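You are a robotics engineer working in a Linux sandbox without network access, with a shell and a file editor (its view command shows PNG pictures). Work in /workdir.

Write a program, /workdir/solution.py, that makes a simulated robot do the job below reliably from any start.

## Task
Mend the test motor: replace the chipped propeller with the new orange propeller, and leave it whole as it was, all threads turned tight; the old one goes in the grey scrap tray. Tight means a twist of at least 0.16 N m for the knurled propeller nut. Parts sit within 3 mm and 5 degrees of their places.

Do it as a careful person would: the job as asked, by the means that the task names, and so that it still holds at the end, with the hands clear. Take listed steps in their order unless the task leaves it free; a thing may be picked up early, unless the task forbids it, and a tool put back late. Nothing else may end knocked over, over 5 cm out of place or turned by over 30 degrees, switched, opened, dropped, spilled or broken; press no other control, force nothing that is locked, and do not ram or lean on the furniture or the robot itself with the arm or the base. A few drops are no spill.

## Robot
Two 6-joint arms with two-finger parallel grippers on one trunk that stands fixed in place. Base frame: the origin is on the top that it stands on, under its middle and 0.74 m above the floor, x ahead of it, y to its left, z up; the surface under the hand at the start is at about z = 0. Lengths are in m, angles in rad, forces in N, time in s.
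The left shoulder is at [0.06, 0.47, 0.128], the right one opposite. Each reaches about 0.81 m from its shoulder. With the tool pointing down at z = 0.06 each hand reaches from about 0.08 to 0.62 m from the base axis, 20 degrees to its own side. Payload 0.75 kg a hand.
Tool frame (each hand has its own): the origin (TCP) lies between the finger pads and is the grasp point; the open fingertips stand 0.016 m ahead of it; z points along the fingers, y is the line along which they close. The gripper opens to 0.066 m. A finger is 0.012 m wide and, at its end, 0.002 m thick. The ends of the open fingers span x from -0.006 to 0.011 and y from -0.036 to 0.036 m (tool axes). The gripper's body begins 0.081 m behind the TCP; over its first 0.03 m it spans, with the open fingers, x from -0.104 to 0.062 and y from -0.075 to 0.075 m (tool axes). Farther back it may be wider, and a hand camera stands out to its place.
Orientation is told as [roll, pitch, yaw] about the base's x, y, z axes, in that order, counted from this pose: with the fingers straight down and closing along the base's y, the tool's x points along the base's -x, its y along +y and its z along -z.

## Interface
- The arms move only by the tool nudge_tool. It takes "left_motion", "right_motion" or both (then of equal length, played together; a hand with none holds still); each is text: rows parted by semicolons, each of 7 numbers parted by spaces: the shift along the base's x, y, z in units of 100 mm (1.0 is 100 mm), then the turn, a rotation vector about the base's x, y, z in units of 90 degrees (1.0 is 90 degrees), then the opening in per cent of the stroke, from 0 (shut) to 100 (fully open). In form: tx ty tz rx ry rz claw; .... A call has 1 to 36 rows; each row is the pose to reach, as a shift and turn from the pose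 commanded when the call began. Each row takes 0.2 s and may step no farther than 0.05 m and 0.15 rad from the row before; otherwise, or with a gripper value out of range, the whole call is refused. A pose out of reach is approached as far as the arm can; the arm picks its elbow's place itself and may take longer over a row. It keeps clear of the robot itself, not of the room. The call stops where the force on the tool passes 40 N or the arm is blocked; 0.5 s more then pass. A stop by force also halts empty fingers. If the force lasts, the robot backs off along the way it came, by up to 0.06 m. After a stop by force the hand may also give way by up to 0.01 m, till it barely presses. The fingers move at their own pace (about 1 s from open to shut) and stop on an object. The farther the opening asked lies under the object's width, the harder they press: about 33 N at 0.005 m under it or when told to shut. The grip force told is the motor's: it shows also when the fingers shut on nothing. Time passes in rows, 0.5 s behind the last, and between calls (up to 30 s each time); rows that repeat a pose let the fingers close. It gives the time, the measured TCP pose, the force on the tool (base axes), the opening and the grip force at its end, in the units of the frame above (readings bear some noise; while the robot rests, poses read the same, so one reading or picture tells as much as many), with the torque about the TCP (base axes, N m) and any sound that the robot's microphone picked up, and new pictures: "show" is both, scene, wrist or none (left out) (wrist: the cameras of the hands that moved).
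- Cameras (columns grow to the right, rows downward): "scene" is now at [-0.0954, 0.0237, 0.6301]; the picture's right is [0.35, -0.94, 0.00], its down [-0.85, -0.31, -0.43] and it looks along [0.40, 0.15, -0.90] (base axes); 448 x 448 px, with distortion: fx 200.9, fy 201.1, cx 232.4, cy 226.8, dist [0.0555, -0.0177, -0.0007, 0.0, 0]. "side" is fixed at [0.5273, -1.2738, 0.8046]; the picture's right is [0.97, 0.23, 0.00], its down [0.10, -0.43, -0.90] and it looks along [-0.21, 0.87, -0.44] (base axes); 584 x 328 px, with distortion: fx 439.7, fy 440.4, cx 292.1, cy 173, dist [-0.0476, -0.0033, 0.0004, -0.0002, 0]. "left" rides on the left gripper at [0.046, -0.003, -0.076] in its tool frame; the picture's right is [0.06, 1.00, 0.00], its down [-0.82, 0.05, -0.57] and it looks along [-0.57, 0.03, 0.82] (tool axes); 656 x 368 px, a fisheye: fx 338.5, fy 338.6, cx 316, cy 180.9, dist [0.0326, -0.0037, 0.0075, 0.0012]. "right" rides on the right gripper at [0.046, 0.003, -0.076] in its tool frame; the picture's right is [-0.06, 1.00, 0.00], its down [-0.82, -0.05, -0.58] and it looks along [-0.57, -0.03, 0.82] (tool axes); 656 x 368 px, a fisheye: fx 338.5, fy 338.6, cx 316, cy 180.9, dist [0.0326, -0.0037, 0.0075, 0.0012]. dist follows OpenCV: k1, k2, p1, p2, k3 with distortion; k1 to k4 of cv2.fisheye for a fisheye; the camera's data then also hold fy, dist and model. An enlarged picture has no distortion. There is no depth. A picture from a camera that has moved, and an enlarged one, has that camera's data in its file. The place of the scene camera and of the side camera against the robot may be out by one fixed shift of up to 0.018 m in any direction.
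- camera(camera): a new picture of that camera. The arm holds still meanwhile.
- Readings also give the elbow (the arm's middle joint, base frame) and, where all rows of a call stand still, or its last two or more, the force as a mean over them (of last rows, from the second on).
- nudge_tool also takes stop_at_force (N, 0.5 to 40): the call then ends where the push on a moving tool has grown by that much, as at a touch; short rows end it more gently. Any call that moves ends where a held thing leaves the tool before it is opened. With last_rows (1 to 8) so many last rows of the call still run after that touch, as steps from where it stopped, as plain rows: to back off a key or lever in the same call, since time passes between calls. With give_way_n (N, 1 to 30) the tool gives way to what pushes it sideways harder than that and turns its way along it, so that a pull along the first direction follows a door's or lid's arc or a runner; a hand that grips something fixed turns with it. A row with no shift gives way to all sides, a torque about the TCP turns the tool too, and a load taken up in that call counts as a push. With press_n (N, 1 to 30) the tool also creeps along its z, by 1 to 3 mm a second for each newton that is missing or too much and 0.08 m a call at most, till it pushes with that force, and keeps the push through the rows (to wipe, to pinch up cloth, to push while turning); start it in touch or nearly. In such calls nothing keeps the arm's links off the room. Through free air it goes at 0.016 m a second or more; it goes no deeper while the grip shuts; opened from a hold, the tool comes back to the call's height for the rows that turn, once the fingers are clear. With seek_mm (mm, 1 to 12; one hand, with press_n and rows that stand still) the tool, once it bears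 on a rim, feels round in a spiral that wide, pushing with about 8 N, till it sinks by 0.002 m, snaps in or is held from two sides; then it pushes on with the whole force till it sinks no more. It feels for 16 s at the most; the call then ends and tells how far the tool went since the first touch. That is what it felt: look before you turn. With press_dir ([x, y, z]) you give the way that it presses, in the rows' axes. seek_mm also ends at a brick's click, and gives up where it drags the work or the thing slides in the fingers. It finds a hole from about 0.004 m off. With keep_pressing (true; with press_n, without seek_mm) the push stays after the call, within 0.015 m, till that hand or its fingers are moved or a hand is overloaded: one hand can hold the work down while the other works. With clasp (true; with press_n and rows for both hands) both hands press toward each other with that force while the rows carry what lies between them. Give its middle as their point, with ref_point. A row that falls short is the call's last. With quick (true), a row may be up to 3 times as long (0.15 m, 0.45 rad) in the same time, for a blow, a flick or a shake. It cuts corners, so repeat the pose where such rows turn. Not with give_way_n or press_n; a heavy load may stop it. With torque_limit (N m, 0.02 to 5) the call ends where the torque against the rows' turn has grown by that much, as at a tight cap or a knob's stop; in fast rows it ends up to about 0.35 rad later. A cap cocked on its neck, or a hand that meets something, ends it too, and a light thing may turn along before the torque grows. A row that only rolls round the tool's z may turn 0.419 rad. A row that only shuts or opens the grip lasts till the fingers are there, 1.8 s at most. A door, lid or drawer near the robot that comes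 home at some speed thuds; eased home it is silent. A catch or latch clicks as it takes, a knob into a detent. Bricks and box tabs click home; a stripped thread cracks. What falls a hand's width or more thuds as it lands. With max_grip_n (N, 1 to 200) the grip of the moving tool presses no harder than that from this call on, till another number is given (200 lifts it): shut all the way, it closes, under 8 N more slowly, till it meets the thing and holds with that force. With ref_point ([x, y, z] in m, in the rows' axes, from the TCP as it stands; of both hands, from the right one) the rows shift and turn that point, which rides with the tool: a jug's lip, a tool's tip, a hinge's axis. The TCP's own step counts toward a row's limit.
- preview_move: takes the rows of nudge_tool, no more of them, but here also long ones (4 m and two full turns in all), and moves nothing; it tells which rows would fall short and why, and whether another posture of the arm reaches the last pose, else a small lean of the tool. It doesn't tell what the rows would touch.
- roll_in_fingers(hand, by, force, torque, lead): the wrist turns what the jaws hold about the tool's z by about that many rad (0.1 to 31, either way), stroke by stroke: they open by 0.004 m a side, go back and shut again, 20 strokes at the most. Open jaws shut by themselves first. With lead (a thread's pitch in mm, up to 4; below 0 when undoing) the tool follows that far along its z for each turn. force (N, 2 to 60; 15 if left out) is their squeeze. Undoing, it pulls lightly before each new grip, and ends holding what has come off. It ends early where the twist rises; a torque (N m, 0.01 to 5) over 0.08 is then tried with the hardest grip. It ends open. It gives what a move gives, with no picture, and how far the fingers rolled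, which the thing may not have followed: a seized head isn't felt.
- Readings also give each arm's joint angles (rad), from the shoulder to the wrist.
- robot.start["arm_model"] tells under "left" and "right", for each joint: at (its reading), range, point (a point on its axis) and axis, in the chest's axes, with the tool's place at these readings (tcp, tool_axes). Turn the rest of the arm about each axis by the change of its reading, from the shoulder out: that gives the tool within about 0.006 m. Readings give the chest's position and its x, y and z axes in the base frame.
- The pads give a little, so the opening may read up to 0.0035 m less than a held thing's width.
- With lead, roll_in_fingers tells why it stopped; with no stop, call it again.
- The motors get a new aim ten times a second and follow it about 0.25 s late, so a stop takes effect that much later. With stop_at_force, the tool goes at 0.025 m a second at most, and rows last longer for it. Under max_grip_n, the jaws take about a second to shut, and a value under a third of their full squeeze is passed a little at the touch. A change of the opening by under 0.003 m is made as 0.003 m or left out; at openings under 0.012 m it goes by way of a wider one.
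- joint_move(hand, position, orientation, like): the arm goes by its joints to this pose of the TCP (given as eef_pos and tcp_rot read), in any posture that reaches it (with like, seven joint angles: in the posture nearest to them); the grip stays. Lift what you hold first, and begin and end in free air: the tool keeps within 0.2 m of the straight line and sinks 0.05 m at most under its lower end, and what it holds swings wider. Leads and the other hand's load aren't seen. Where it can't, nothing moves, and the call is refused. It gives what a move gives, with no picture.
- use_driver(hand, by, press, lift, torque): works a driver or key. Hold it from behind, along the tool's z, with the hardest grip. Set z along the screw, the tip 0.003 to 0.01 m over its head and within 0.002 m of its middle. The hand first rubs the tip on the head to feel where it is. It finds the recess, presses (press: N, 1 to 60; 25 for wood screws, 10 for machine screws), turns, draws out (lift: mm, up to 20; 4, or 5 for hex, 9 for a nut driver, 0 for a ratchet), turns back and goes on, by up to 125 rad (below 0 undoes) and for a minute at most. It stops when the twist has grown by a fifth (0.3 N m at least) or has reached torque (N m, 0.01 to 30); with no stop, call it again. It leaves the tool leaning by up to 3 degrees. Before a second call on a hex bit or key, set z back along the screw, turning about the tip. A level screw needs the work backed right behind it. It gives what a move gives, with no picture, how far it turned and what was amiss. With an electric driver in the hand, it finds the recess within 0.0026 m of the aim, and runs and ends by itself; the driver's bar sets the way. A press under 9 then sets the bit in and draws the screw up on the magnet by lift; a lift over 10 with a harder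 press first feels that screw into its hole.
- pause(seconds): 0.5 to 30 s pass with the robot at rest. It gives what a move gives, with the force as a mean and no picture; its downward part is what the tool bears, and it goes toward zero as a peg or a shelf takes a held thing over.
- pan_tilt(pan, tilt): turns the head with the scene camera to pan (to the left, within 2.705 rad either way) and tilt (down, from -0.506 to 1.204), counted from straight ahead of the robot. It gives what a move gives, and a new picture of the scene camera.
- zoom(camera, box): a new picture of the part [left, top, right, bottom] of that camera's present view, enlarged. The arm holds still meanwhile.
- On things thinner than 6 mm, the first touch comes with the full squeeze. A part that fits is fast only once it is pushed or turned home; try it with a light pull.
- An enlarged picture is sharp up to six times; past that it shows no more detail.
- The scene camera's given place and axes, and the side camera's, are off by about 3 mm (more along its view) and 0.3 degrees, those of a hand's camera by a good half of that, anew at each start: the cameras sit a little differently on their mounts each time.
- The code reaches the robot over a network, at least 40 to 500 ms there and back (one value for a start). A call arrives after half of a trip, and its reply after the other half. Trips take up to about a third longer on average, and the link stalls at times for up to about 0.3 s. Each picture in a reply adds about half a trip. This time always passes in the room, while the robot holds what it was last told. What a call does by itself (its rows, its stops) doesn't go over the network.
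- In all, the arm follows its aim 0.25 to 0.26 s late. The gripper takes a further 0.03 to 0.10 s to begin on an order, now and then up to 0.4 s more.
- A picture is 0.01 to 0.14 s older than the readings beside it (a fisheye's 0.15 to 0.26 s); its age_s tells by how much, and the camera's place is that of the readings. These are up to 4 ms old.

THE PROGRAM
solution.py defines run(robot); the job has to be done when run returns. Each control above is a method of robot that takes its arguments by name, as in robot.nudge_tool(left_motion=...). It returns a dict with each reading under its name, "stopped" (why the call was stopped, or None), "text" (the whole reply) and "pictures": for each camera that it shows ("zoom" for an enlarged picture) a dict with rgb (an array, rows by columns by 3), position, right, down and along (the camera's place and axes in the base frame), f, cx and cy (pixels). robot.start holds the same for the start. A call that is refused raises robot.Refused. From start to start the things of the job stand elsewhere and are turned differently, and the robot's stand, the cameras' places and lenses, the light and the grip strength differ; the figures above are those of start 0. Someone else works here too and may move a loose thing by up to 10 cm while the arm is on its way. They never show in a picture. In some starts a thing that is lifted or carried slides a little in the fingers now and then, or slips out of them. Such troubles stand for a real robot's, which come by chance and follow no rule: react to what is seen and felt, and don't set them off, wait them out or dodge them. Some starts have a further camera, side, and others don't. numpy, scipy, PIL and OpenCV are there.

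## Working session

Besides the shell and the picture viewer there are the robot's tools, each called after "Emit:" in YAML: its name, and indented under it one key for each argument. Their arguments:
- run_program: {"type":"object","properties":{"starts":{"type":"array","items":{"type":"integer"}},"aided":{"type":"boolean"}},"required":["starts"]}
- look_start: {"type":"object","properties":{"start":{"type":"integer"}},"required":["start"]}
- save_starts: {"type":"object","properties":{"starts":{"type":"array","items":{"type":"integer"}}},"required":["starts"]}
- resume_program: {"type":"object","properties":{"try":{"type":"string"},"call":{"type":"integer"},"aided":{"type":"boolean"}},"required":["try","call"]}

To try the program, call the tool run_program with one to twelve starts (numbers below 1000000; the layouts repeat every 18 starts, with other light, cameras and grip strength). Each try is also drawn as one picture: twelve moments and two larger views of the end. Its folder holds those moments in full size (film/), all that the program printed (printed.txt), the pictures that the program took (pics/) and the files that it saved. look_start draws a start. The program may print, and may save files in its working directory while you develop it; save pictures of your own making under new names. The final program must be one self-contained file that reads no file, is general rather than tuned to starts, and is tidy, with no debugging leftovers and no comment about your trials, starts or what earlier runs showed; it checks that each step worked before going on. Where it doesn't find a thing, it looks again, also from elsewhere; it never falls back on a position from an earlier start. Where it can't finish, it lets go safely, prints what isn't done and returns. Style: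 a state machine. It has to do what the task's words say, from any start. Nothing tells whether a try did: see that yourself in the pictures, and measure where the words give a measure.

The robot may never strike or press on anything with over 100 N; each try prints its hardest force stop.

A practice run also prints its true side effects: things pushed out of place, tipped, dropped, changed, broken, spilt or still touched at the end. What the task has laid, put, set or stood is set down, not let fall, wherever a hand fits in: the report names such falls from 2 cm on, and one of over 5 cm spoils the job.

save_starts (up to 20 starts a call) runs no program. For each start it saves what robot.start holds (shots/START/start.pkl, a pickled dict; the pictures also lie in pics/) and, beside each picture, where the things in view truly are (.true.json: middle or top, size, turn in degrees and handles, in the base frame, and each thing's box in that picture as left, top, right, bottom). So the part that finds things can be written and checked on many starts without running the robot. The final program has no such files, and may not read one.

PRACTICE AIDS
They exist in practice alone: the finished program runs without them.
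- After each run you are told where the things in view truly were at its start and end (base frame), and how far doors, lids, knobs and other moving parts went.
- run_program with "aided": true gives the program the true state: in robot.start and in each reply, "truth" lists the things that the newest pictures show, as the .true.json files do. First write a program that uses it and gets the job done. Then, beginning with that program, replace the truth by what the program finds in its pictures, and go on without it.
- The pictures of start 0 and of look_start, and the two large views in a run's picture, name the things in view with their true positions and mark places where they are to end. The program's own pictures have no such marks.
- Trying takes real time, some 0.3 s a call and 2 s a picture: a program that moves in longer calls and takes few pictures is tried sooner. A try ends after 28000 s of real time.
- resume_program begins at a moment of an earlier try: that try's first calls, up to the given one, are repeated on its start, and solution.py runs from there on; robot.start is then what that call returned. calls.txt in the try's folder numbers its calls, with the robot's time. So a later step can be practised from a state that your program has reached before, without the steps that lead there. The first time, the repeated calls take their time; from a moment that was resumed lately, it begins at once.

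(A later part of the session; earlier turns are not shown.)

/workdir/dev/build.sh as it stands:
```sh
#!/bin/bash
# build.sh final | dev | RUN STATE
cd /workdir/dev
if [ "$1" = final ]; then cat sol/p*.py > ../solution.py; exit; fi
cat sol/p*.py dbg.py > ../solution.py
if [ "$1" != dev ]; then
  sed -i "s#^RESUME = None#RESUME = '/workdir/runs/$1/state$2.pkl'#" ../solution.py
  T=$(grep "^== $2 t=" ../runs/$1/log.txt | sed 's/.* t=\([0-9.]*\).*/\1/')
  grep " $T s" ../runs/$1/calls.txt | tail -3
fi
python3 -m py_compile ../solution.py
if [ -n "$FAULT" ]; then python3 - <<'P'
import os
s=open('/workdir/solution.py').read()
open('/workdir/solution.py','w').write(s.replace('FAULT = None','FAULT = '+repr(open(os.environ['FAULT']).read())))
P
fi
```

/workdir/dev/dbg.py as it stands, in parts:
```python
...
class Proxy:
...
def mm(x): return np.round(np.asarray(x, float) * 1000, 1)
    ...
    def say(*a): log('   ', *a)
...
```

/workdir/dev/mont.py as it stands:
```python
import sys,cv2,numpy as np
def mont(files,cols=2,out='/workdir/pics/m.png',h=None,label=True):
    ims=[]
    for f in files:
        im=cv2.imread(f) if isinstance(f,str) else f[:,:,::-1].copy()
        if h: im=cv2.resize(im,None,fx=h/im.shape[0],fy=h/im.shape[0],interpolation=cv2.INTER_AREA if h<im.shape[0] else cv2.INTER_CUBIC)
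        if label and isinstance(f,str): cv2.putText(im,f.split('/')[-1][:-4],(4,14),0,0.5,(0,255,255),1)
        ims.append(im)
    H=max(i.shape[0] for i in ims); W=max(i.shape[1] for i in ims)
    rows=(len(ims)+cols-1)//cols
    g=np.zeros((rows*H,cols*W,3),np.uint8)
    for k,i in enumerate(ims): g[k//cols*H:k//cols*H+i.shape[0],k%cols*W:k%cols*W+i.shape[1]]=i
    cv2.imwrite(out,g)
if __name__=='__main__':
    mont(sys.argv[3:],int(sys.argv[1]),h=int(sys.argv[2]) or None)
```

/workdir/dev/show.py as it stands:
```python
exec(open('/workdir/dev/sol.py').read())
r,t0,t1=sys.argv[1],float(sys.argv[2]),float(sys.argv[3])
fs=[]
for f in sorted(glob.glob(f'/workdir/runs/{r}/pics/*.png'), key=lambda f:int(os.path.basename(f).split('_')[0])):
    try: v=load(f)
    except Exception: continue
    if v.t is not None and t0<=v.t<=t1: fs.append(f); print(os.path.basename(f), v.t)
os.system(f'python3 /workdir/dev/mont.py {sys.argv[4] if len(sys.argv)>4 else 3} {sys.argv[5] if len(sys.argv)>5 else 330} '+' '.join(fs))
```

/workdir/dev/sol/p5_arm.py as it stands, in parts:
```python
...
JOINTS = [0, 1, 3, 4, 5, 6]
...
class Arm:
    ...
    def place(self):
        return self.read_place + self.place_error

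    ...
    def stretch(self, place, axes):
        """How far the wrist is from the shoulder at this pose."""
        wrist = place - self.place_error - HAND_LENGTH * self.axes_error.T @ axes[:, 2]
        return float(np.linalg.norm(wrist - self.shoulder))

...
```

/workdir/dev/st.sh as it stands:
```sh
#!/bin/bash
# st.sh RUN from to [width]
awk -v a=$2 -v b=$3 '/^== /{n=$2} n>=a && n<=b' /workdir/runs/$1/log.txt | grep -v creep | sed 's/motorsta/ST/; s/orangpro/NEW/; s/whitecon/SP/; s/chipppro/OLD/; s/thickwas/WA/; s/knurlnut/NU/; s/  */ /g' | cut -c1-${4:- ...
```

```bash
cd /workdir/dev; ./st.sh 051_start135 4 7 170; echo; ./st.sh 051_start131 4 4 170 | tail -24
```

```text
== 4 t=86.3 UNSCREW nut [ST [444. 46. 61.] -98 0] [NEW [198. 113. 6.] 167 0] [SP [419. 204. 24.] -27 0] [OLD [446. 56. 83.] -98 0] [WA [444. 46. 93.] -98 0]
 settle 90.5 [ 0.5 -0. -2.1]
 look 92.0 True [-35.8 -8.5 1.4] [-1.4 -1.3 -2.5] tcp [408.6 42.9 151.9]
 tip [410.7 41.3] d [-0.3 -0.8] 0.96
 slide 100.5 True [-0.3 0.2 -0.3] z 117.3 F [ 12.5 -14.2 3.7]
 look 101.9 True [-35.7 -8.5 1. ] [-1.5 -1.2 -2.5] tcp [411.4 41.5 116.9]
 tip [410.9 41.3] d [ 0.2 -0. ] 0.91
 onshaft 111.3 0.76
 settle 111.7 [-0.2 -0.5 -1.3]
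 grip 113.5 0.0 24.5 tcp [411.5 41.5 119.1] F [-10.9 10.9 0.6]
 roll 117.2 2.85 2.832 T -0.04 tcp [411. 38.9 119. ] F [ 8.5 -10.1 3.1] 24.2
 grip 119.0 36.0 36.2 tcp [410.9 38.8 118.9] F [ 1.8 -2.8 0.2]
 roll 122.8 -2.85 -2.844 T 0.02 tcp [410.6 38.5 119.1] F [-1.9 -0.5 1. ] 36.2
 look 124.2 True [-35.7 -8.2 1. ] [-1.5 -1.2 -2.5] tcp [410.6 38.9 119.1]
 tip [411.7 40.1] d [ 0.8 -1.2] 0.78
 onshaft 112.5 0.72
 settle 127.0 [ 0.5 0.1 -0.5]
 grip 129.0 0.0 25.0 tcp [412.1 40.3 116.5] F [ 11. -10.5 7.5]
 roll 132.7 2.85 2.836 T -0.03 tcp [411. 40.4 116.6] F [-3.4 4.4 -0.2] 24.7
 grip 134.3 36.0 35.5 tcp [410.8 40.4 118. ] F [-13.4 13.4 -5.3]
 roll 138.0 -2.85 -2.835 T -0.01 tcp [410.7 40.5 113.9] F [-0.4 1.6 -2. ] 35.5
 look 139.5 True [-35.5 -8.1 0.8] [-1.5 -1.2 -2.4] tcp [410.9 40.6 113.6]
 tip [411.9 39.8] d [ 0.2 -0.3] 0.8
 onshaft 113.5 0.72
 settle 144.6 [ 0.3 0.4 -0.9]
 grip 146.6 0.0 24.7 tcp [412.3 40. 117.6] F [ 13.3 -14.5 9.4]
 roll 150.4 2.85 2.841 T -0.09 tcp [411.3 40. 118.3] F [ 2.2 -3.2 0.5] 24.7
 grip 151.9 36.0 35.5 tcp [410.9 39.6 118.3] F [ 0.2 -0.6 -0.4]
 roll 155.8 -2.85 -2.844 T 0.01 tcp [411.5 39.6 118.9] F [ 1.4 -1.1 0. ] 35.5
 look 157.2 True [-35.7 -8.4 0.8] [-1.5 -1.2 -2.5] tcp [411.3 39.2 119.1]
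 tip [412.3 39.4] d [ 0.3 -0.4] 0.8
 onshaft 114.7 0.72
 settle 159.9 [-0.5 -0.2 -0.6]
 grip 161.9 0.0 25.0 tcp [412.9 39.1 118.8] F [-12.7 12.6 -4.5]
 roll 166.1 2.85 2.846 T -0.07 tcp [411.9 38.7 118.4] F [-8.7 8.1 -0.3] 24.7
 grip 167.6 36.0 35.5 tcp [412.5 38.2 116.8] F [ 11. -10.6 5.1]
 roll 171.3 -2.85 -2.836 T 0.0 tcp [412.9 38. 120.4] F [ 9. -10.8 5. ] 35.5
 look 172.8 True [-35.8 -8.2 1.1] [-1.5 -1.2 -2.5] tcp [412.6 38.5 120.3]
 tip [412.9 38.4] d [ 0.6 -1. ] 0.81
 onshaft 115.9 0.73
 settle 175.5 [ 0.4 -0.3 -0.9]
 grip 177.4 0.0 24.7 tcp [413.1 38.8 123.8] F [-2.9 3. 1. ]
 roll 181.1 2.85 2.834 T -0.02 tcp [412. 38.8 123.9] F [-3. 3. 2.6] 24.7
 grip 182.7 36.0 35.8 tcp [412.1 38.7 124. ] F [-4.1 4.2 -2.7]
 roll 186.5 -2.85 -2.842 T -0.01 tcp [412.7 38.1 127.8] F [ 0.6 -2.1 2.1] 35.8
 look 187.9 True [-35.4 -8.3 1.1] [-1.4 -1.2 -2.5] tcp [413.1 38. 127.5]
 tip [413.3 38.1] d [ 0.3 -0.2] 0.79
 onshaft 117.6 0.8
 settle 190.6 [ 0.1 0.1 -0.5]
 grip 192.6 0.0 24.7 tcp [414.2 38.3 125. ] F [ 3.7 -3.9 5.1]
 STOP 195.5 nudge_tool stopped in row 7 (left hand): the held thing left the tool; the commanded pose is now the measured one
 roll 195.5 2.85 -0.054 T -0.03 tcp [409.8 40.7 124.7] F [-4.8 5.8 0. ] 12.5
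 grip 198.4 36.0 35.5 tcp [409.5 40.9 126.4] F [-7.3 7.5 -3.2]
 roll 200.7 -2.85 -2.825 T 0.13 tcp [430.8 57.2 129.8] F [15.6 -0.8 8.7] 34.1
!! UNSCREW (nut): the turn was stopped
== 5 t=203.8 UNSCREW nut [ST [451. 31. 61.] -97 0] [NEW [198. 113. 6.] 167 0] [SP [419. 204. 24.] -27 0] [OLD [452. 41. 83.] -96 0] [WA [451. 31. 93.] -96 0] [NU [451. 31
 grip 205.4 48.0 47.5 tcp [430.7 56.8 192. ] F [-7.8 8.5 -7.7]
 settle 208.7 [-1.2 0.7 0.7]
 look 210.1 True [-35.8 -8.3 1.4] [-1.4 -1.3 -2.5] tcp [411.6 38.7 149.8]
 tip [417. 33.2] d [ 3.7 -4.9] 0.35
!! UNSCREW (nut): the motor does not show where it was
== 6 t=213.2 SURVEY [ST [451. 31. 61.] -97 0] [NEW [198. 113. 6.] 167 0] [SP [419. 204. 24.] -27 0] [OLD [452. 41. 83.] -96 0] [WA [451. 31. 93.] -96 0] [NU [451. 31. 111
 grip 216.3 66.0 65.5 tcp [412. 39.4 189.7] F [-2.7 2.6 -3.2]
 plate [444.4 31.5] 83.3 0.71
 plate [416.4 26.3] 83.4 0.72
 stance [103.5 -14.3] mount [ 0.3 -0.2 -0.4] 0.92 mat [ 172. -169. 517. 368.]
 look 235.5 True [-35.8 -7.1 2.7] [-1.2 -2. -2. ] tcp [411.5 -5. 202.2]
 plate [418.2 26.3] 83.5 0.74
 stance [109.3 -16. ] mount [ 0.3 -0.2 -0.4] 0.92 mat [ 175. -169. 517. 368.]
== 7 t=235.5 UNSCREW nut [ST [451. 31. 61.] -97 0] [NEW [198. 113. 6.] 167 0] [SP [419. 204. 24.] -27 0] [OLD [452. 41. 83.] -96 0] [WA [451. 31. 93.] -96 0] [NU [451. 31
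 settle 251.7 [-0.2 -0.1 -1. ]
 look 253.1 True [-36.1 -8.1 1.7] [-1.3 -1.4 -2.4] tcp [415.4 26.5 148.6]
 tip [417.7 26.5] d [-0.5 0.2] 0.95
 slide 259.4 True [-0.4 1.2 0.1] z 124.0 F [-13.2 14.8 -5.2]
 look 260.9 True [-35.6 -8.4 1.6] [-1.4 -1.4 -2.4] tcp [419.2 24.7 123.6]
 tip [417.8 26.5] d [ 0.1 -0. ] 0.92
 onshaft 118.2 0.87
 settle 265.9 [-0.5 -0.5 -0. ]
 grip 269.4 0.0 25.7 tcp [418.2 27.4 122.6] F [-1.1 0.1 0.7]
 roll 273.7 2.85 2.84 T -0.05 tcp [417.6 22.4 126.1] F [ 4.6 -7.8 -5. ] 21.8
 grip 275.2 36.0 35.8 tcp [417.5 22.6 126.3] F [ 1. -0.6 -1. ]
 roll 278.9 -2.85 -2.84 T -0.01 tcp [422.5 30.1 128.9] F [-8.3 8.6 -4.2] 35.8
 look 280.3 True [-35.8 -8.1 1.6] [-1.3 -1.4 -2.4] tcp [417.6 25.3 129.9]
 tip [417.7 26.3] d [-0.1 -0.2] 0.27
!! UNSCREW (nut): the motor does not show where it was

 onshaft 113.5 0.76
 settle 106.7 [-0.4 0.2 0.6]
 grip 108.3 0.0 25.1 tcp [405.2 44.7 116.7] F [ 4.5 -4.7 3.7]
 roll 111.8 2.85 2.837 T -0.01 tcp [405. 44.5 117.5] F [-6.8 9. -2.3] 25.1
 grip 113.0 36.0 36.1 tcp [405.3 43.8 117.4] F [ 0.2 -1.5 -2. ]
 roll 116.5 -2.85 -2.838 T 0.01 tcp [405. 43.9 117.7] F [-4.5 2.7 -2. ] 36.1
 look 117.6 True [19.7 -2.4 -0.6] [ 2.8 -1.7 -0.4] tcp [405.1 43.8 118.1]
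 tip [404. 43.2] d [-0. 0.1] 0.79
 onshaft 114.8 0.8
 settle 119.2 [ 0.4 -0.4 0.2]
 grip 120.9 0.0 25.3 tcp [404.6 44.7 118.6] F [-3.2 4.5 0.1]
 roll 124.3 2.85 2.838 T -0.01 tcp [405.1 44.8 119.8] F [ 2.6 -1.9 1.7] 25.3
 grip 125.5 36.0 36.3 tcp [405.1 44.7 120. ] F [-4.8 5.1 -1.9]
 roll 129.0 -2.85 -2.841 T 0.04 tcp [404.2 45.6 117.6] F [-4.1 5.4 -4.1] 36.3
 look 130.1 True [19.8 -2.1 -0.7] [ 2.8 -1.7 -0.4] tcp [404. 45.9 117.8]
 tip [404.1 43.2] d [0.1 0. ] 0.87
 onshaft 115.9 0.79
 settle 137.9 [-2.2 1.3 -2.2]
 grip 139.5 0.0 24.4 tcp [408.2 42.7 125.2] F [-4.2 4.9 0.3]
 STOP 142.3 nudge_tool stopped in row 7 (left hand): the held thing left the tool; the commanded pose is now the measured one
 roll 142.3 2.85 -0.221 T -0.02 tcp [417.8 50.2 129. ] F [ 6.2 -6. 3.8] 0.0
 grip 144.8 36.0 34.8 tcp [431. 62.6 131.3] F [ 4.9 5.4 -3.5]
 roll 147.0 -2.85 -2.844 T 0.09 tcp [418.6 51.8 132.5] F [-0.4 3.7 -0.5] 35.8
!! UNSCREW (nut): the turn was stopped
```

```bash
cd /workdir/dev; cat > f_joint.py <<'E'
arm = job.arm
_n = arm.__class__.note
def note(a, reply):
    _n(a, reply)
    if a.side == 'left' and getattr(a, 'aim', None) is not None:
        extra = [l for l in reply.get('text', '').split('\n') if 'short' in l or 'reach' in l]
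        say('  J', P.t, 'q', mm(a.joints[:5]), 'raw-q', mm(np.array(reply['left_joint angles'])[JOINTS] - a.joints), 'aim-q', mm(a.aim - a.joints), 'L', mm(a.learnt_lag[:, 1:3]).ravel(), 'z', mm(a.place[2]), 'st', mm(a.stretch(a.place, a.axes)), extra)
arm.__class__.note = note
_u = job.unscrew
def unscrew(n):
    try: _u(n)
    finally: raise SystemExit
job.unscrew = unscrew
E
FAULT=f_joint.py ./build.sh 051_start135 4
```

```text
48 86.3 s nudge_tool
```

Emit:
resume_program:
  try: "051_start135"
  call: 48
  aided: true

```text
start 135: the program ran to its end; ended at 224 s after 77 calls; force stops 0; side effects: none; picture: runs/052_start135/film.png
truly, at the start (base frame, m): motor test stand middle [0.444, 0.046, 0.061], turned -98.0 degrees; orange propeller middle [0.198, 0.113, 0.006], turned 167.0 degrees; white spinner cone middle [0.444, 0.046, 0.115], turned -98.0 degrees; chipped propeller middle [0.446, 0.056, 0.083], turned -98.0 degrees; scrap top [0.294, -0.122, 0.004], turned -88.0 degrees; grey scrap tray middle [0.294, -0.122, 0.011], turned -88.0 degrees; yellow supply lead middle [0.316, -0.251, 0.003]; yellow plug middle [0.355, -0.29, 0.006], turned -90.0 degrees; white plug middle [0.374, -0.343, 0.006], turned -90.0 degrees; white lead middle [0.279, -0.395, 0.002]; leaflet middle [0.653, 0.069, 0.133], turned -90.0 degrees; white plug middle [0.374, -0.447, 0.006], turned -90.0 degrees; red plug middle [0.378, -0.493, 0.006], turned -90.0 degrees
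truly, at the end (base frame, m): motor test stand middle [0.447, 0.043, 0.061], turned -98.0 degrees; orange propeller middle [0.198, 0.113, 0.006], turned 167.0 degrees; thick washer middle [0.447, 0.043, 0.093], turned -98.0 degrees; knurled propeller nut middle [0.447, 0.043, 0.112], turned 9.0 degrees; white spinner cone middle [0.419, 0.204, 0.024], turned -27.0 degrees; chipped propeller middle [0.448, 0.053, 0.083], turned -98.0 degrees; scrap top [0.294, -0.122, 0.004], turned -88.0 degrees; leaflet middle [0.653, 0.069, 0.133], turned -90.0 degrees; grey scrap tray middle [0.294, -0.122, 0.011], turned -88.0 degrees; white lead middle [0.279, -0.395, 0.002]; white plug middle [0.374, -0.447, 0.006], turned -90.0 degrees; red plug middle [0.378, -0.493, 0.006], turned -90.0 degrees; white plug middle [0.374, -0.343, 0.006], turned -90.0 degrees; yellow plug middle [0.355, -0.29, 0.006], turned -90.0 degrees; yellow supply lead middle [0.316, -0.251, 0.003]; purple hard-case pack middle [0.472, -0.625, 0.028], turned -90.0 degrees
```

```bash
cd /workdir/dev; ./st.sh 052_start135 1 1 175 | sed 's/\[\]$//' | grep -v 'onshaft\|^ tip' | sed 's/raw-q \[[^]]*\]//' | sed -n 8,100p
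```

```text
 J 95.8 q [ 829.6 881.6 486.3 -1.3 1733.8]  aim-q [ 1.6 -45.4 -12.1 -0.5 4.4 -1.4] L [ 4.6 -2.8 1.9 1.7] z 135.0 st 599.7 
 J 97.0 q [ 828.1 865.4 550.4 -0.9 1685.9]  aim-q [ -4.4 -51.2 3.5 7.3 -4.9 -2.9] L [ 5.2 -2.8 1.9 -1. ] z 125.2 st 596.6 
 J 98.1 q [ 827.6 854.4 600.6 1.3 1647.1]  aim-q [ -4.3 -53.8 9.5 6.1 -9.8 -2.4] L [ 3. -2.8 1.9 0.6] z 116.5 st 593.7 
 slide 98.1 True [0. 0.2 0.5] z 116.5 F [ 17.2 -18.5 3.5]
 J 99.5 q [ 827.5 853.9 601.2 1.3 1646.9]  aim-q [ -4.1 -53.3 8.9 6.1 -9.6 -2.2] L [ 0.6 -2.8 1.9 3.3] z 116.6 st 593.7 
 look 99.5 True [-35.7 -8.4 1.2] [-1.5 -1.2 -2.5] tcp [410.7 41.1 116.4]
 settle 99.5 [ 0.1 0.3 -1. ]
 J 102.9 q [ 826.3 849.1 606.9 0.6 1644.1]  aim-q [ -0.4 -30.4 -9.5 3.9 0.9 -2.9] L [ 0.6 -2.8 1.9 3.3] z 117.4 st 593.3 
 grip 102.9 0.0 24.7 tcp [411.1 41.9 117.4] F [-9. 10.6 -4.3]
 J 106.6 q [ 828. 849.3 605.1 2.6 1639.8]  aim-q [ -2.2 -30.6 -7.6 1.9 5.3 18.4] L [ 0.6 -2.8 1.9 3.3] z 117.9 st 593.4 
 roll 106.6 2.85 2.832 T -0.02 tcp [410.9 40.1 117.9] F [-7.8 6.6 -4.5] 24.2
 J 108.3 q [ 827.6 848. 607.9 3.5 1638.5]  aim-q [ -1.2 -29.2 -10.5 1. 3.4 -1.3] L [ 0.6 -2.8 1.9 3.3] z 117.8 st 593.3 
 grip 108.3 36.0 36.2 tcp [410.8 40.3 117.8] F [ 10.7 -11.6 3.2]
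 J 112.0 q [ 827.1 845.2 610.1 3.7 1637.9]  aim-q [ -0.7 -26.5 -12.7 0.8 4. -13.9] L [ 0.6 -2.8 1.9 3.3] z 118.7 st 593.1 
 roll 112.0 -2.85 -2.836 T 0.0 tcp [410.8 40.6 118.7] F [ 1.5 -0.8 -0.6] 36.2
 J 113.5 q [ 827.2 846.6 606.5 3.1 1640.5]  aim-q [ -0.8 -27.9 -9.1 1.4 1.5 -7. ] L [ 0.6 -2.8 1.9 3.3] z 119.0 st 593.3 
 look 113.5 True [-35.6 -8.3 1. ] [-1.5 -1.2 -2.5] tcp [411. 40.7 118.8]
 J 116.2 q [ 828.9 843.3 613.6 -3.8 1631. ]  aim-q [ 2.2 -24.7 4. 1.2 -4.9 1.1] L [ 0.6 -2.8 1.9 3.3] z 118.6 st 592.9 
 J 117.6 q [ 828.1 849.2 607. 0.9 1636.4]  aim-q [ -4. -7.5 -14.6 4.6 5.2 -1.1] L [ 0.6 -2.8 1.9 3.2] z 117.2 st 593.3 
 settle 117.6 [-0. 0.4 -0.4]
 J 119.5 q [ 826.6 847.6 601.5 0.6 1639.4]  aim-q [ -0.2 -20.5 -4. 3.6 -1.1 0.5] L [ 0.6 -0.9 1.3 3.2] z 119.8 st 593.6 
 grip 119.5 0.0 24.7 tcp [412.3 40.5 119.8] F [-1.7 2.6 0.4]
 J 123.3 q [ 827.2 848.2 603.3 3.7 1638.8]  aim-q [ -0.8 -21.2 -5.8 0.5 -0.5 16.1] L [ 0.6 -0.9 1.3 3.2] z 118.9 st 593.6 
 roll 123.3 2.85 2.834 T -0.03 tcp [411.5 40. 118.9] F [-11.5 10.4 0. ] 24.7
 J 124.8 q [ 826.6 851.5 590.7 6.1 1646.8]  aim-q [ -0.2 -25.5 6.8 -0.9 -8.5 -2.4] L [ 0.6 -0.9 1.3 3.2] z 120.8 st 594.3 
 grip 124.8 36.0 35.8 tcp [411.7 39.6 120.8] F [-13.3 13.2 -5.1]
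 J 128.6 q [ 826.4 852.2 593.7 5.7 1643.6]  aim-q [ -0. -26.2 3.8 -0.5 -5.3 -13.4] L [ 0.6 -0.9 1.3 3.2] z 119.5 st 594.1 
 roll 128.6 -2.85 -2.837 T -0.01 tcp [411.9 39.6 119.5] F [-9.1 9.1 -2.9] 35.8
 J 130.0 q [ 826.4 850.9 597.1 6.5 1641.5]  aim-q [ -0. -24.9 0.4 -1.3 -3.2 1.6] L [ 0.6 -0.9 1.3 3.2] z 119.2 st 593.9 
 look 130.0 True [-35.7 -8.2 0.9] [-1.5 -1.2 -2.5] tcp [411.6 39.7 119.1]
 J 132.8 q [ 827.8 846.9 611.6 -2.4 1626.8]  aim-q [ 3.1 -21.7 -5.7 1.1 0.7 4.7] L [ 0.6 -0.9 1.3 3.2] z 117.1 st 593.0 
 settle 132.8 [-0.3 -0.6 0.6]
 J 134.7 q [ 828.5 847.5 614.2 -1.9 1625.6]  aim-q [ -0.3 -22.8 -8.3 1.5 2. -2.5] L [ 0.6 -0.9 1.3 0.5] z 116.0 st 592.9 
 grip 134.7 0.0 24.7 tcp [412.2 39.7 116. ] F [ 5.5 -6.8 3. ]
 J 138.4 q [ 829. 849.7 611.4 0.3 1630.2]  aim-q [ -0.7 -25.1 -5.6 -0.6 -2.6 17.6] L [ 0.6 -0.9 1.3 0.5] z 115.5 st 593.1 
 roll 138.4 2.85 2.832 T -0.07 tcp [411.4 39.6 115.5] F [ 8.5 -9.7 4.8] 24.7
 J 140.0 q [ 829.4 848.4 613. -0.7 1629.7]  aim-q [ -1.1 -23.7 -7.1 3. 0.6 -1.1] L [ 0.6 -0.9 1.3 0.5] z 115.8 st 593.0 
 grip 140.0 36.0 35.5 tcp [411.3 39.7 115.8] F [-8.6 8.5 -4.2]
 J 143.8 q [ 828.4 848.5 608.4 2.8 1631.6]  aim-q [ -0.2 -23.9 -2.5 -0.5 -1.3 -3.1] L [ 0.6 -0.9 1.3 0.5] z 117.1 st 593.2 
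 roll 143.8 -2.85 -2.847 T 0.02 tcp [411.4 39.3 117.1] F [-11.1 12.3 -5.2] 35.5
 J 145.2 q [ 828.2 846.5 611. 3.3 1628.9]  aim-q [ 0. -21.8 -5.1 -1.1 1.4 0.1] L [ 0.6 -0.9 1.3 0.5] z 117.5 st 593.1 
 look 145.2 True [-35.8 -8.1 1. ] [-1.5 -1.2 -2.5] tcp [411.4 39.3 117.6]
 J 147.9 q [ 828. 850.2 594. 0.3 1633.9]  aim-q [ 0.1 -26.9 -3.8 -0.6 -3.6 5.1] L [ 0.6 -0.9 1.3 0.5] z 120.7 st 594.1 
 J 149.1 q [ 829.5 851.4 590.8 -0.1 1641.3]  aim-q [ 1.9 -28.6 10.8 0.8 -9.6 0.5] L [0.6 1.8 1.3 0.5] z 120.9 st 594.3 
 J 150.2 q [ 827.2 849.1 597.1 0. 1637.2]  aim-q [ -2.8 -26.4 4.7 1.1 -4. 1.5] L [0.6 1.8 1.3 3.2] z 120.3 st 593.9 
 settle 150.2 [-0.5 -0.5 -1.5]
 J 152.1 q [ 828.3 850.4 603.3 -0.3 1635.2]  aim-q [ -2.4 -27.6 -8.3 2.1 1.9 -0.2] L [0.6 1.8 1.3 3.4] z 117.7 st 593.5 
 grip 152.1 0.0 25.0 tcp [411.9 39.8 117.7] F [-5.7 5.4 -0.6]
 J 155.9 q [ 828.6 851.3 597.8 1.5 1640.6]  aim-q [ -2.7 -28.5 -2.8 0.3 -3.5 10.9] L [0.6 1.8 1.3 3.4] z 118.8 st 593.9 
 roll 155.9 2.85 2.839 T -0.04 tcp [411.4 39.6 118.8] F [-14. 14.8 -9.8] 24.7
 J 157.4 q [ 828. 853.1 596.4 2.8 1642.8]  aim-q [ -0.9 -30.3 -1.4 0.5 -2.3 0.4] L [0.6 1.8 1.3 3.4] z 118.2 st 594.0 
 grip 157.4 36.0 35.5 tcp [411.3 39.8 118.2] F [-5.1 6.3 -3.8]
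 J 161.2 q [ 827.7 849.4 610.3 3.7 1633.6]  aim-q [ -0.5 -26.7 -15.3 -0.5 6.9 -13.5] L [0.6 1.8 1.3 3.4] z 116.1 st 593.1 
 roll 161.2 -2.85 -2.837 T 0.0 tcp [411. 40.1 116.1] F [-3.3 3.1 -3.7] 35.5
 J 162.6 q [ 827.5 848.1 611.4 4. 1633.8]  aim-q [ -0.3 -25.3 -16.5 -0.7 6.7 -8.3] L [0.6 1.8 1.3 3.4] z 116.5 st 593.0 
 look 162.6 True [-35.7 -8.1 1. ] [-1.5 -1.2 -2.5] tcp [411. 40.3 116.5]
 J 165.5 q [ 827.2 848.5 608.7 4.2 1632.1]  aim-q [ 3.7 -26.5 -22.5 -4.8 6.8 3.2] L [0.6 1.8 1.3 3.4] z 117.1 st 593.2 
 J 166.6 q [ 827.9 850.1 599.2 2.9 1636.3]  aim-q [ 3.7 -28.5 -16.5 -5.6 4.9 3. ] L [ 0.6 -0.9 1.3 3.4] z 119.1 st 593.8 
 settle 166.6 [0.3 0. 0.8]
 J 168.6 q [ 827.9 849.5 609.5 -0.4 1629.7]  aim-q [ 0.9 -28. -19.6 2.7 9. -1.2] L [ 0.6 -0.7 1.3 3.4] z 116.3 st 593.2 
 grip 168.6 0.0 25.0 tcp [412.2 39.9 116.3] F [ 1.1 -0.2 -0.3]
 J 172.4 q [ 828.5 849.4 604.3 0.6 1637.9]  aim-q [ 0.2 -27.8 -14.4 1.7 0.8 4. ] L [ 0.6 -0.7 1.3 3.4] z 117.9 st 593.5 
 roll 172.4 2.85 2.846 T -0.06 tcp [411.3 40.1 117.9] F [-14.1 15.4 -7.5] 24.7
 J 173.9 q [ 828.8 846.4 611.4 -0.3 1629.4]  aim-q [ 0. -24.9 -16.4 2.5 9.4 -0.6] L [ 0.6 -0.7 1.3 3.4] z 117.5 st 593.1 
 grip 173.9 36.0 35.5 tcp [411.7 39.7 117.5] F [ 11.8 -11.4 4. ]
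 J 177.6 q [ 828.8 846.4 604.6 3. 1639.4]  aim-q [ -0. -24.9 -9.6 -0.7 -0.7 -10.5] L [ 0.6 -0.7 1.3 3.4] z 119.5 st 593.5 
 roll 177.6 -2.85 -2.839 T -0.02 tcp [410.6 39.9 119.5] F [-6.6 7.6 -3.5] 35.5
 J 179.0 q [ 828.6 846.6 604. 3.5 1639.9]  aim-q [ 0.2 -25. -8.9 -1.2 -1.2 -0.4] L [ 0.6 -0.7 1.3 3.4] z 119.6 st 593.5 
 look 179.0 True [-35.7 -8.3 0.8] [-1.5 -1.2 -2.4] tcp [410.6 39.7 119.4]
 J 181.8 q [ 828.4 847.7 594.3 -4.9 1642. ]  aim-q [ 0.4 -26.9 -15.3 0.4 -2.9 5.7] L [ 0.6 -0.7 1.3 3.4] z 121.7 st 594.1 
 J 182.9 q [ 828.4 844.8 601.4 -3.5 1636.4]  aim-q [ 0.3 -52.7 5.5 8.1 -6.6 1.5] L [ 0.6 -0.1 1.3 3.4] z 121.3 st 593.7 
 settle 182.9 [-0. -0.6 0.6]
 J 184.8 q [ 828.2 841.7 610.1 -0.3 1633.9]  aim-q [ 0.5 -32.9 -11.2 0.4 1.3 1.2] L [-0.2 -0.1 1.3 3.9] z 120.4 st 593.1 
 grip 184.8 0.0 25.2 tcp [411.5 40.2 120.4] F [ 14.6 -16.1 7.1]
 J 188.5 q [ 829.3 839. 612.8 -2.1 1633.6]  aim-q [ -0.6 -30.2 -13.9 2.2 1.6 16.4] L [-0.2 -0.1 1.3 3.9] z 121.1 st 593.0 
 roll 188.5 2.85 2.834 T -0.03 tcp [411.1 40.3 121.1] F [ 5.4 -4.8 0.6] 24.7
 J 190.0 q [ 829.2 837.8 618.3 -1.8 1630.5]  aim-q [ -0.5 -29.1 -14.2 1.9 4.7 -4.6] L [-0.2 -0.1 1.3 3.9] z 120.1 st 592.6 
 grip 190.0 36.0 35.5 tcp [410.9 40.5 120.1] F [ 12.9 -14.2 4.1]
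 J 193.9 q [ 829.1 839. 612.3 0.9 1635.6]  aim-q [ -0.4 -30.3 -8.2 -0.8 -0.4 -8.6] L [-0.2 -0.1 1.3 3.9] z 121.2 st 593.0 
 roll 193.9 -2.85 -2.841 T 0.01 tcp [410.5 40.2 121.2] F [-1.3 1.3 -3.1] 35.5
 J 195.3 q [ 829. 838.1 612.4 0.6 1634.5]  aim-q [ -0.4 -29.4 -8.4 -0.5 0.7 -3.5] L [-0.2 -0.1 1.3 3.9] z 121.7 st 593.0 
 look 195.3 True [-35.7 -8.3 1.1] [-1.5 -1.2 -2.5] tcp [410.7 40.1 122. ]
 J 198.0 q [ 828. 843.4 596.8 0.3 1637.9]  aim-q [ -3.3 -7.8 -10.9 0.4 -2.8 5.9] L [-0.2 -0.1 1.3 3.9] z 123.8 st 593.9 
 settle 198.0 [-0.1 0.1 -0.9]
 J 199.9 q [ 826.8 848.2 581.3 1.5 1646. ]  aim-q [ 0.2 -27.7 8.3 -0.1 -9.3 0.9] L [-0.2 2.2 0.8 3.9] z 125.7 st 594.9 
 grip 199.9 0.0 24.7 tcp [413.3 38.9 125.7] F [ 7. -8.5 5.6]
 J 203.6 q [ 828.9 841.1 592.3 0.1 1644.3]  aim-q [ -1.9 -20.5 -2.8 1.3 -7.6 12.5] L [-0.2 2.2 0.8 3.9] z 126.4 st 594.2 
 roll 203.6 2.85 2.838 T -0.01 tcp [411.7 39.3 126.4] F [-12. 13.2 -0.1] 24.7
 J 205.2 q [ 828.4 840.9 589.3 1.7 1648.1]  aim-q [ -0.5 -22.6 0.2 -0.4 -5. -2.8] L [-0.2 2.2 0.8 3.9] z 127.4 st 594.4 
 grip 205.2 36.0 35.8 tcp [411.5 39.5 127.4] F [ 5.1 -5.6 2.8]
 J 208.9 q [ 828. 842.7 596. 2.4 1646.7]  aim-q [ -0.2 -24.5 -6.4 -1. -3.6 -11.7] L [-0.2 2.2 0.8 3.9] z 124.3 st 594.0 
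 roll 208.9 -2.85 -2.838 T -0.01 tcp [411. 40.1 124.3] F [-10.5 10.6 -5.2] 35.8
 J 210.3 q [ 828. 841.7 596.6 2.1 1645.2]  aim-q [ -0.1 -23.5 -7. -0.7 -2.1 -6.6] L [-0.2 2.2 0.8 3.9] z 124.7 st 594.0 
```

```bash
cd /workdir/dev; cat sol.py; sed -n 1,30p t_tip3.py
```

```text
import glob,sys,json,pickle
for _f in sorted(glob.glob('/workdir/dev/sol/p*.py')): exec(open(_f).read())
from mont import mont
np.set_printoptions(precision=4, suppress=True, linewidth=200)
import zlib,os
def load(f):
    d=json.load(open(f[:-4]+'.json')); d['rgb']=cv2.imread(f)[:,:,::-1].copy(); v=View(d); v.t=None
    p=os.path.dirname(f)+'/../poses.txt'
    if os.path.exists(p):
        c=str(zlib.crc32(v.rgb.tobytes()))
        for l in open(p):
            w=l.split()
            if w[0]==c: x=np.array(w[1:],float); v.t,v.place,v.axes=x[0],x[1:4],x[4:].reshape(3,3)
    return v
exec(open('/workdir/dev/sol.py').read())
src=open('/workdir/dev/dbg.py').read(); exec(src[src.index('def unpack'):])
import time
from multiprocessing import Pool
V={'A':[(0,-0.44),(0,0.2),(0,0.92)],'D':[(math.pi,-0.66),(0,0.87),(0,0)],'D2':[(math.pi,-0.66),(0,0.75),(0,-0.1)]}
def one(d):
    ls=[l.split() for l in open(d+'/log.txt') if l.startswith('== ') and ' PUT_ON nut' in l]
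    if not ls: return
    j=Job.__new__(Job); j.__dict__=unpack(pickle.load(open(f'{d}/state{ls[0][1]}.pkl','rb')),None)
    p=j.nut; plan=j.plan; t=time.time(); out=''
    free=((plan.room>0.02)&(plan.distance(j.arm.shoulder)>0.24)&(plan.distance(j.arm.shoulder)<0.55))[::9,::9]
    for k,v in V.items():
      res=[]
      for x,y in zip(plan.x[::9,::9][free],plan.y[::9,::9][free]):
        p.place=np.array([x,y,0])
        for yaw in np.arange(0,2*math.pi,math.pi/8):
            poses=[(pinching(p.place,a),a) for a in (tool_axes(yaw+w,q) for w,q in v)]
            if all(min(j.clearance(p,*q))>0.007 for q in poses): res.append(all(j.arm.can_take(*q) for q in poses))
      out+=f' {k}: {sum(res)}/{len(res)}'
    return f"{d[14:]} stand {np.round(j.stand[:2],2)} sp {np.round(j.spinner.place[:2],2)} cells {free.sum()} {out}"
if __name__=='__main__':
  for r in Pool(2).map(one,sorted(glob.glob('/workdir/runs/04[23]_start*'))[:20]):
    if r: print(r)
```

```bash
cd /workdir/dev; ./st.sh 051_start138 1 99 210 | grep -B14 'TURN_OVER (nut): it is not' ; ./st.sh 051_start139 6 8 210; grep '^== ' ../runs/051_start137/log.txt | sed 's/motorsta/ST/; s/orangpro/NEW/; s/whitecon/SP/; s/chipppro/OLD/; s/thickwas/WA/; s/knurlnut/NU/; s/  */ /g' | sed 's/\[ST[^]]*\][^]]*\]//; s/\[\(SP\|OLD\|NEW\) \[[^]]*\][^]]*\]//g' | sed -n 12,34p
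```

```text
== 16 t=774.7 TURN_OVER nut [ST [374. 142. 61.] -92 0] [NEW [375. 142. 83.] 89 0] [SP [302. 281. 24.] 117 0] [OLD [239. -84. 10.] -155 0] [WA [374. 142. 93.] -91 0] [NU [288. 62. 173.] 81 179]
 tipspot [298. 314. 0.] 292
 approach [298. 314. 0.] [297.9 0. ]
 look 785.9 True [13.5 -4.3 2.3] [-3.2 3.2 6.8] tcp [296.9 307.4 92.7]
 look 790.2 True [ 14.8 -13.2 1.9] [-3. 2.8 7.6] tcp [301. 303.8 42.9]
 find nut [298. 307.5 37.1] d [-1.4 0.7 -0.1] 0.92
 tilt [ 0. -0. -0.] 0.1
 hold True [ 4.7 -0.9 5.8] 37.9
 slide 794.4 True [-1.2 -0.7 0.4] z 25.4 F [0.9 0.2 4.5]
 slide 797.9 True [ 0.4 -0.5 -0.3] z 20.6 F [-0.1 -0.7 1. ]
 grip 799.5 42.0 42.5 tcp [300.8 310.4 20.4] F [ 2.6 -2.8 1.2]
 look 814.5 True [28.5 -6.8 12.9] [-5.3 0. 4.8] tcp [265.1 428.8 160. ]
 look 820.2 True [28. -3.6 8.2] [-4.3 2.7 7.2] tcp [292.6 330. 33.2]
 find nut [300.8 317.2 14. ] d [3.2 2.7 0. ] 0.23
!! TURN_OVER (nut): it is not where it was
== 6 t=238.5 TURN_OVER nut [ST [326. 129. 61.] -97 0] [NEW [274. 304. 6.] 30 0] [SP [458. 302. 24.] 41 0] [OLD [327. 139. 83.] -97 0] [WA [326. 129. 93.] -97 0] [NU [324. 129. 135.] 17 0]
 tipspot [271. 17. 0.] 0
 approach [271. 17. 0.] [343.8 0.1]
 look 250.6 True [ 15.9 -10.5 0.1] [-0.6 -2. 6.2] tcp [270.7 14.9 91.2]
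 look 254.6 True [ 15.9 -10.9 -0.2] [-0.4 -2. 6. ] tcp [274.6 16.9 42. ]
 find nut [271.7 18.8 35.7] d [ 0.7 0.7 -0.5] 0.89
 tilt [-0. 0. 0.] -0.4
 hold True [3.3 0.9 6.4] -2.6
 slide 258.3 True [0.7 0. 1.1] z 25.3 F [ 0.3 -1.5 3.7]
 slide 259.3 True [-0.1 -1.5 0.1] z 20.8 F [-1.5 3.8 1.5]
 grip 260.8 42.0 41.9 tcp [274.3 15.9 20.5] F [ 0.2 0.4 -0.5]
 look 274.5 True [ 10.4 -11.7 2.3] [-5.4 -0.7 3.4] tcp [151.1 19.4 156.5]
 look 279.8 True [ 9.9 -12.4 1.9] [-5.1 -0.9 3.1] tcp [256.6 16.4 39. ]
 find nut [270.7 14.2 14. ] d [-0.4 -4.3 0. ] 0.13
!! TURN_OVER (nut): it is not where it was
== 7 t=286.7 SEARCH nut [ST [326. 129. 61.] -97 0] [NEW [274. 304. 6.] 30 0] [SP [458. 302. 24.] 41 0] [OLD [327. 139. 83.] -97 0] [WA [326. 129. 93.] -97 0] [NU [218. 97. 7.] -79 0]
 recog nut 0.97 tint 0.90 0.47
 likely [array([236.7, 92.1, 0. ])]
 grip 298.2 48.0 48.1 tcp [270.6 407.2 299.5] F [1.6 0. 2.3]
 approach [236.7 92.1 0. ] [183.3 0. ]
 look 308.7 True [16.3 -9. 0.2] [-1. -2.8 6. ] tcp [257.7 96.8 147.7]
 find nut [235.2 91.9 14. ] d [-1.5 -0.2 0. ] 0.94
 approach [235.2 91.9 0. ] [183.3 0. ]
== 8 t=308.7 TAKE_OFF washer [ST [326. 129. 61.] -97 0] [NEW [274. 304. 6.] 30 0] [SP [458. 302. 24.] 41 0] [OLD [327. 139. 83.] -97 0] [WA [326. 129. 93.] -97 0] [NU [218. 97. 7.] -79 0]
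 settle 323.4 [-1.2 -1.6 0.3]
 look 324.7 True [17.8 -8.4 0.1] [-0.2 -2.3 6.2] tcp [345.7 129.8 149. ]
 tip [342.7 124.7] d [ 0.1 -0. ] 0.83
 blades 82.8 0.5
 settle 327.1 [-0.3 -0.3 -1. ]
 slide 332.4 True [-0. 0.7 -0.2] z 111.3 F [ 0. -1.8 3.4]
 settle 333.4 [-0.1 0.6 0.4]
 grip 335.7 0.0 22.0 tcp [343.9 127.4 108.5] F [-1.5 1.9 0.6]
 slide 343.1 True [ 0.8 -1.3 -1.2] z 148.7 F [ 1. -0.1 -4.6]
== 12 t=428.8 PUT_ON new propeller     [NU [388. 407. 7.] 11 180] [WA [468. 409. 4.] 40 0]
== 13 t=458.4 PICK_UP washer     [NU [388. 407. 7.] 11 180] [WA [468. 409. 4.] 40 0]
== 14 t=483.8 SEARCH washer     [NU [388. 407. 7.] 11 180] [WA [481. 357. 4.] 50 0]
== 15 t=500.6 PICK_UP washer     [NU [388. 407. 7.] 11 180] [WA [481. 357. 4.] 50 0]
== 16 t=520.2 PUT_ON washer     [NU [388. 407. 7.] 11 180] [WA [481. 359. 166.] 49 1]
== 17 t=531.6 SEARCH washer     [NU [388. 407. 7.] 11 180] [WA [356. 260. 4.] 165 180]
== 18 t=556.6 PICK_UP washer     [NU [388. 407. 7.] 11 180] [WA [356. 260. 4.] 165 180]
== 19 t=574.7 SET_ASIDE washer     [NU [388. 407. 7.] 11 180] [WA [371. 294. 170.] 166 179]
== 20 t=597.4 PICK_UP washer     [NU [388. 407. 7.] 11 180] [WA [467. 406. 4.] -45 180]
== 21 t=617.7 PUT_ON washer     [NU [388. 407. 7.] 11 180] [WA [467. 407. 169.] -45 180]
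== 22 t=650.1 SET_ASIDE washer     [NU [388. 407. 7.] 11 180] [WA [343. 160. 171.] -146 160]
== 23 t=672.9 PICK_UP washer     [NU [388. 407. 7.] 11 180] [WA [469. 407. 6.] -49 166]
== 24 t=690.0 PUT_ON washer     [NU [388. 407. 7.] 11 180] [WA [470. 410. 167.] -62 180]
== 25 t=731.8 PICK_UP nut     [NU [388. 407. 7.] 11 180] [WA [345. 160. 93.] -147 180]
== 26 t=755.7 PUT_ON nut     [NU [388. 408. 172.] 11 180] [WA [345. 160. 93.] -147 180]
== 27 t=799.4 SET_ASIDE nut     [NU [344. 163. 172.] -144 180] [WA [345. 160. 93.] -147 180]
== 28 t=820.2 PICK_UP nut     [NU [345. 406. 7.] 22 180] [WA [345. 160. 93.] -147 180]
== 29 t=838.4 PUT_ON nut     [NU [346. 407. 170.] 22 179] [WA [345. 160. 93.] -147 180]
== 30 t=846.6 SEARCH nut     [NU [319. 277. 7.] 128 180] [WA [344. 160. 93.] -147 180]
== 31 t=905.3 SEARCH nut     [NU [319. 277. 7.] 128 180] [WA [344. 160. 93.] -147 180]
== 32 t=987.7 SEARCH nut     [NU [319. 277. 7.] 128 180] [WA [344. 160. 93.] -147 180]
== 33 t=1058.1 SEARCH nut     [NU [319. 277. 7.] 128 180] [WA [344. 160. 93.] -147 180]
== 34 t=1127.0 SEARCH nut     [NU [319. 277. 7.] 128 180] [WA [344. 160. 93.] -147 180]
```

```bash
cd /workdir/dev; ./st.sh 051_start137 29 30 200 | sed 's/array//g' | cut -c1-200 | head -60; python3 show.py 051_start137 846 890 4 300
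```

```text
== 29 t=838.4 PUT_ON nut [ST [344. 160. 61.] -71 0] [NEW [345. 161. 83.] 109 0] [SP [470. 259. 24.] -88 0] [OLD [302. 10. 10.] 179 0] [NU [346. 407. 170.] 22 179] [WA [345. 160. 93.] -147 180]
 SOUND 843.2 heard: thud {'heard': 'thud'}
 STOP 843.2 nudge_tool stopped in row 19 (left hand): the held thing left the tool; the commanded pose is now the measured one
!! PUT_ON (nut): a move was stopped (stopped in row 19 (left hand): the held thing left the tool; the commanded pose is now the measured one)
 grip 846.6 40.0 39.9 tcp [335.5 260.8 184.9] F [ 0.6 -1.8 1.3]
== 30 t=846.6 SEARCH nut [ST [344. 160. 61.] -71 0] [NEW [345. 161. 83.] 109 0] [SP [470. 259. 24.] -88 0] [OLD [302. 10. 10.] 179 0] [NU [319. 277. 7.] 128 180] [WA [344. 160. 93.] -147 180]
 recog nut 0.95 tint 0.79 0.33
 recog nut 0.95 tint 0.79 0.33
 likely [([336.8, 273. , 0. ]), ([336.8, 273. , 0. ])]
 grip 851.1 48.0 47.9 tcp [276.9 414.9 302.1] F [ 0.6 -0.2 -0.3]
 approach [336.8 273. 0. ] [68.8 0. ]
 look 856.5 True [17.8 -1.4 0.8] [1.8 0.2 0.3] tcp [331.5 261.2 147.6]
 find nut [334.4 280. 14. ] d [-2.4 7.1 0. ] 0.24
 likely []
 likely []
 likely []
 likely []
 recog nut 0.62 tint 0.68 0.77
 recog nut 0.62 tint 0.69 0.78
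 likely []
 likely []
 look 873.5 True [18.5 -1.4 0.1] [ 1.9 -0.1 0.5] tcp [302.7 231.3 219.9]
 recog nut 0.77 tint 0.89 0.43
 recog nut 0.77 tint 0.89 0.43
 likely [([334.8, 272.1, 0. ]), ([334.9, 272.1, 0. ])]
 look 880.5 True [19.2 -3.1 0.9] [1.5 0.3 0.5] tcp [324.5 298.7 219. ]
 recog nut 0.95 tint 0.96 0.47
 recog nut 0.96 tint 0.97 0.48
 likely [([335.8, 272.2, 0. ]), ([335.6, 272.2, 0. ])]
 look 887.4 True [18.2 -1.5 -0.5] [ 1.9 -0.5 0.6] tcp [328. 131.5 218.9]
 likely []
 look 898.6 True [16.9 -3.9 0.4] [ 1.8 -0. 0.7] tcp [396.9 140.2 220.2]
 recog nut 0.6 tint 0.80 0.86
 likely []
 look 905.3 True [19.5 -3. -0.2] [ 1.6 -0. 0.6] tcp [357.6 196.6 218. ]
 recog nut 0.62 tint 0.82 0.88
 likely []
!! SEARCH (nut): it cannot be found
751_zoom.png 849.0
756_left.png 856.5
759_zoom.png 861.0
761_zoom.png 862.7
763_zoom.png 864.2
765_zoom.png 865.8
767_zoom.png 867.2
769_zoom.png 869.1
773_left.png 873.5
776_left.png 880.5
779_left.png 887.4
```

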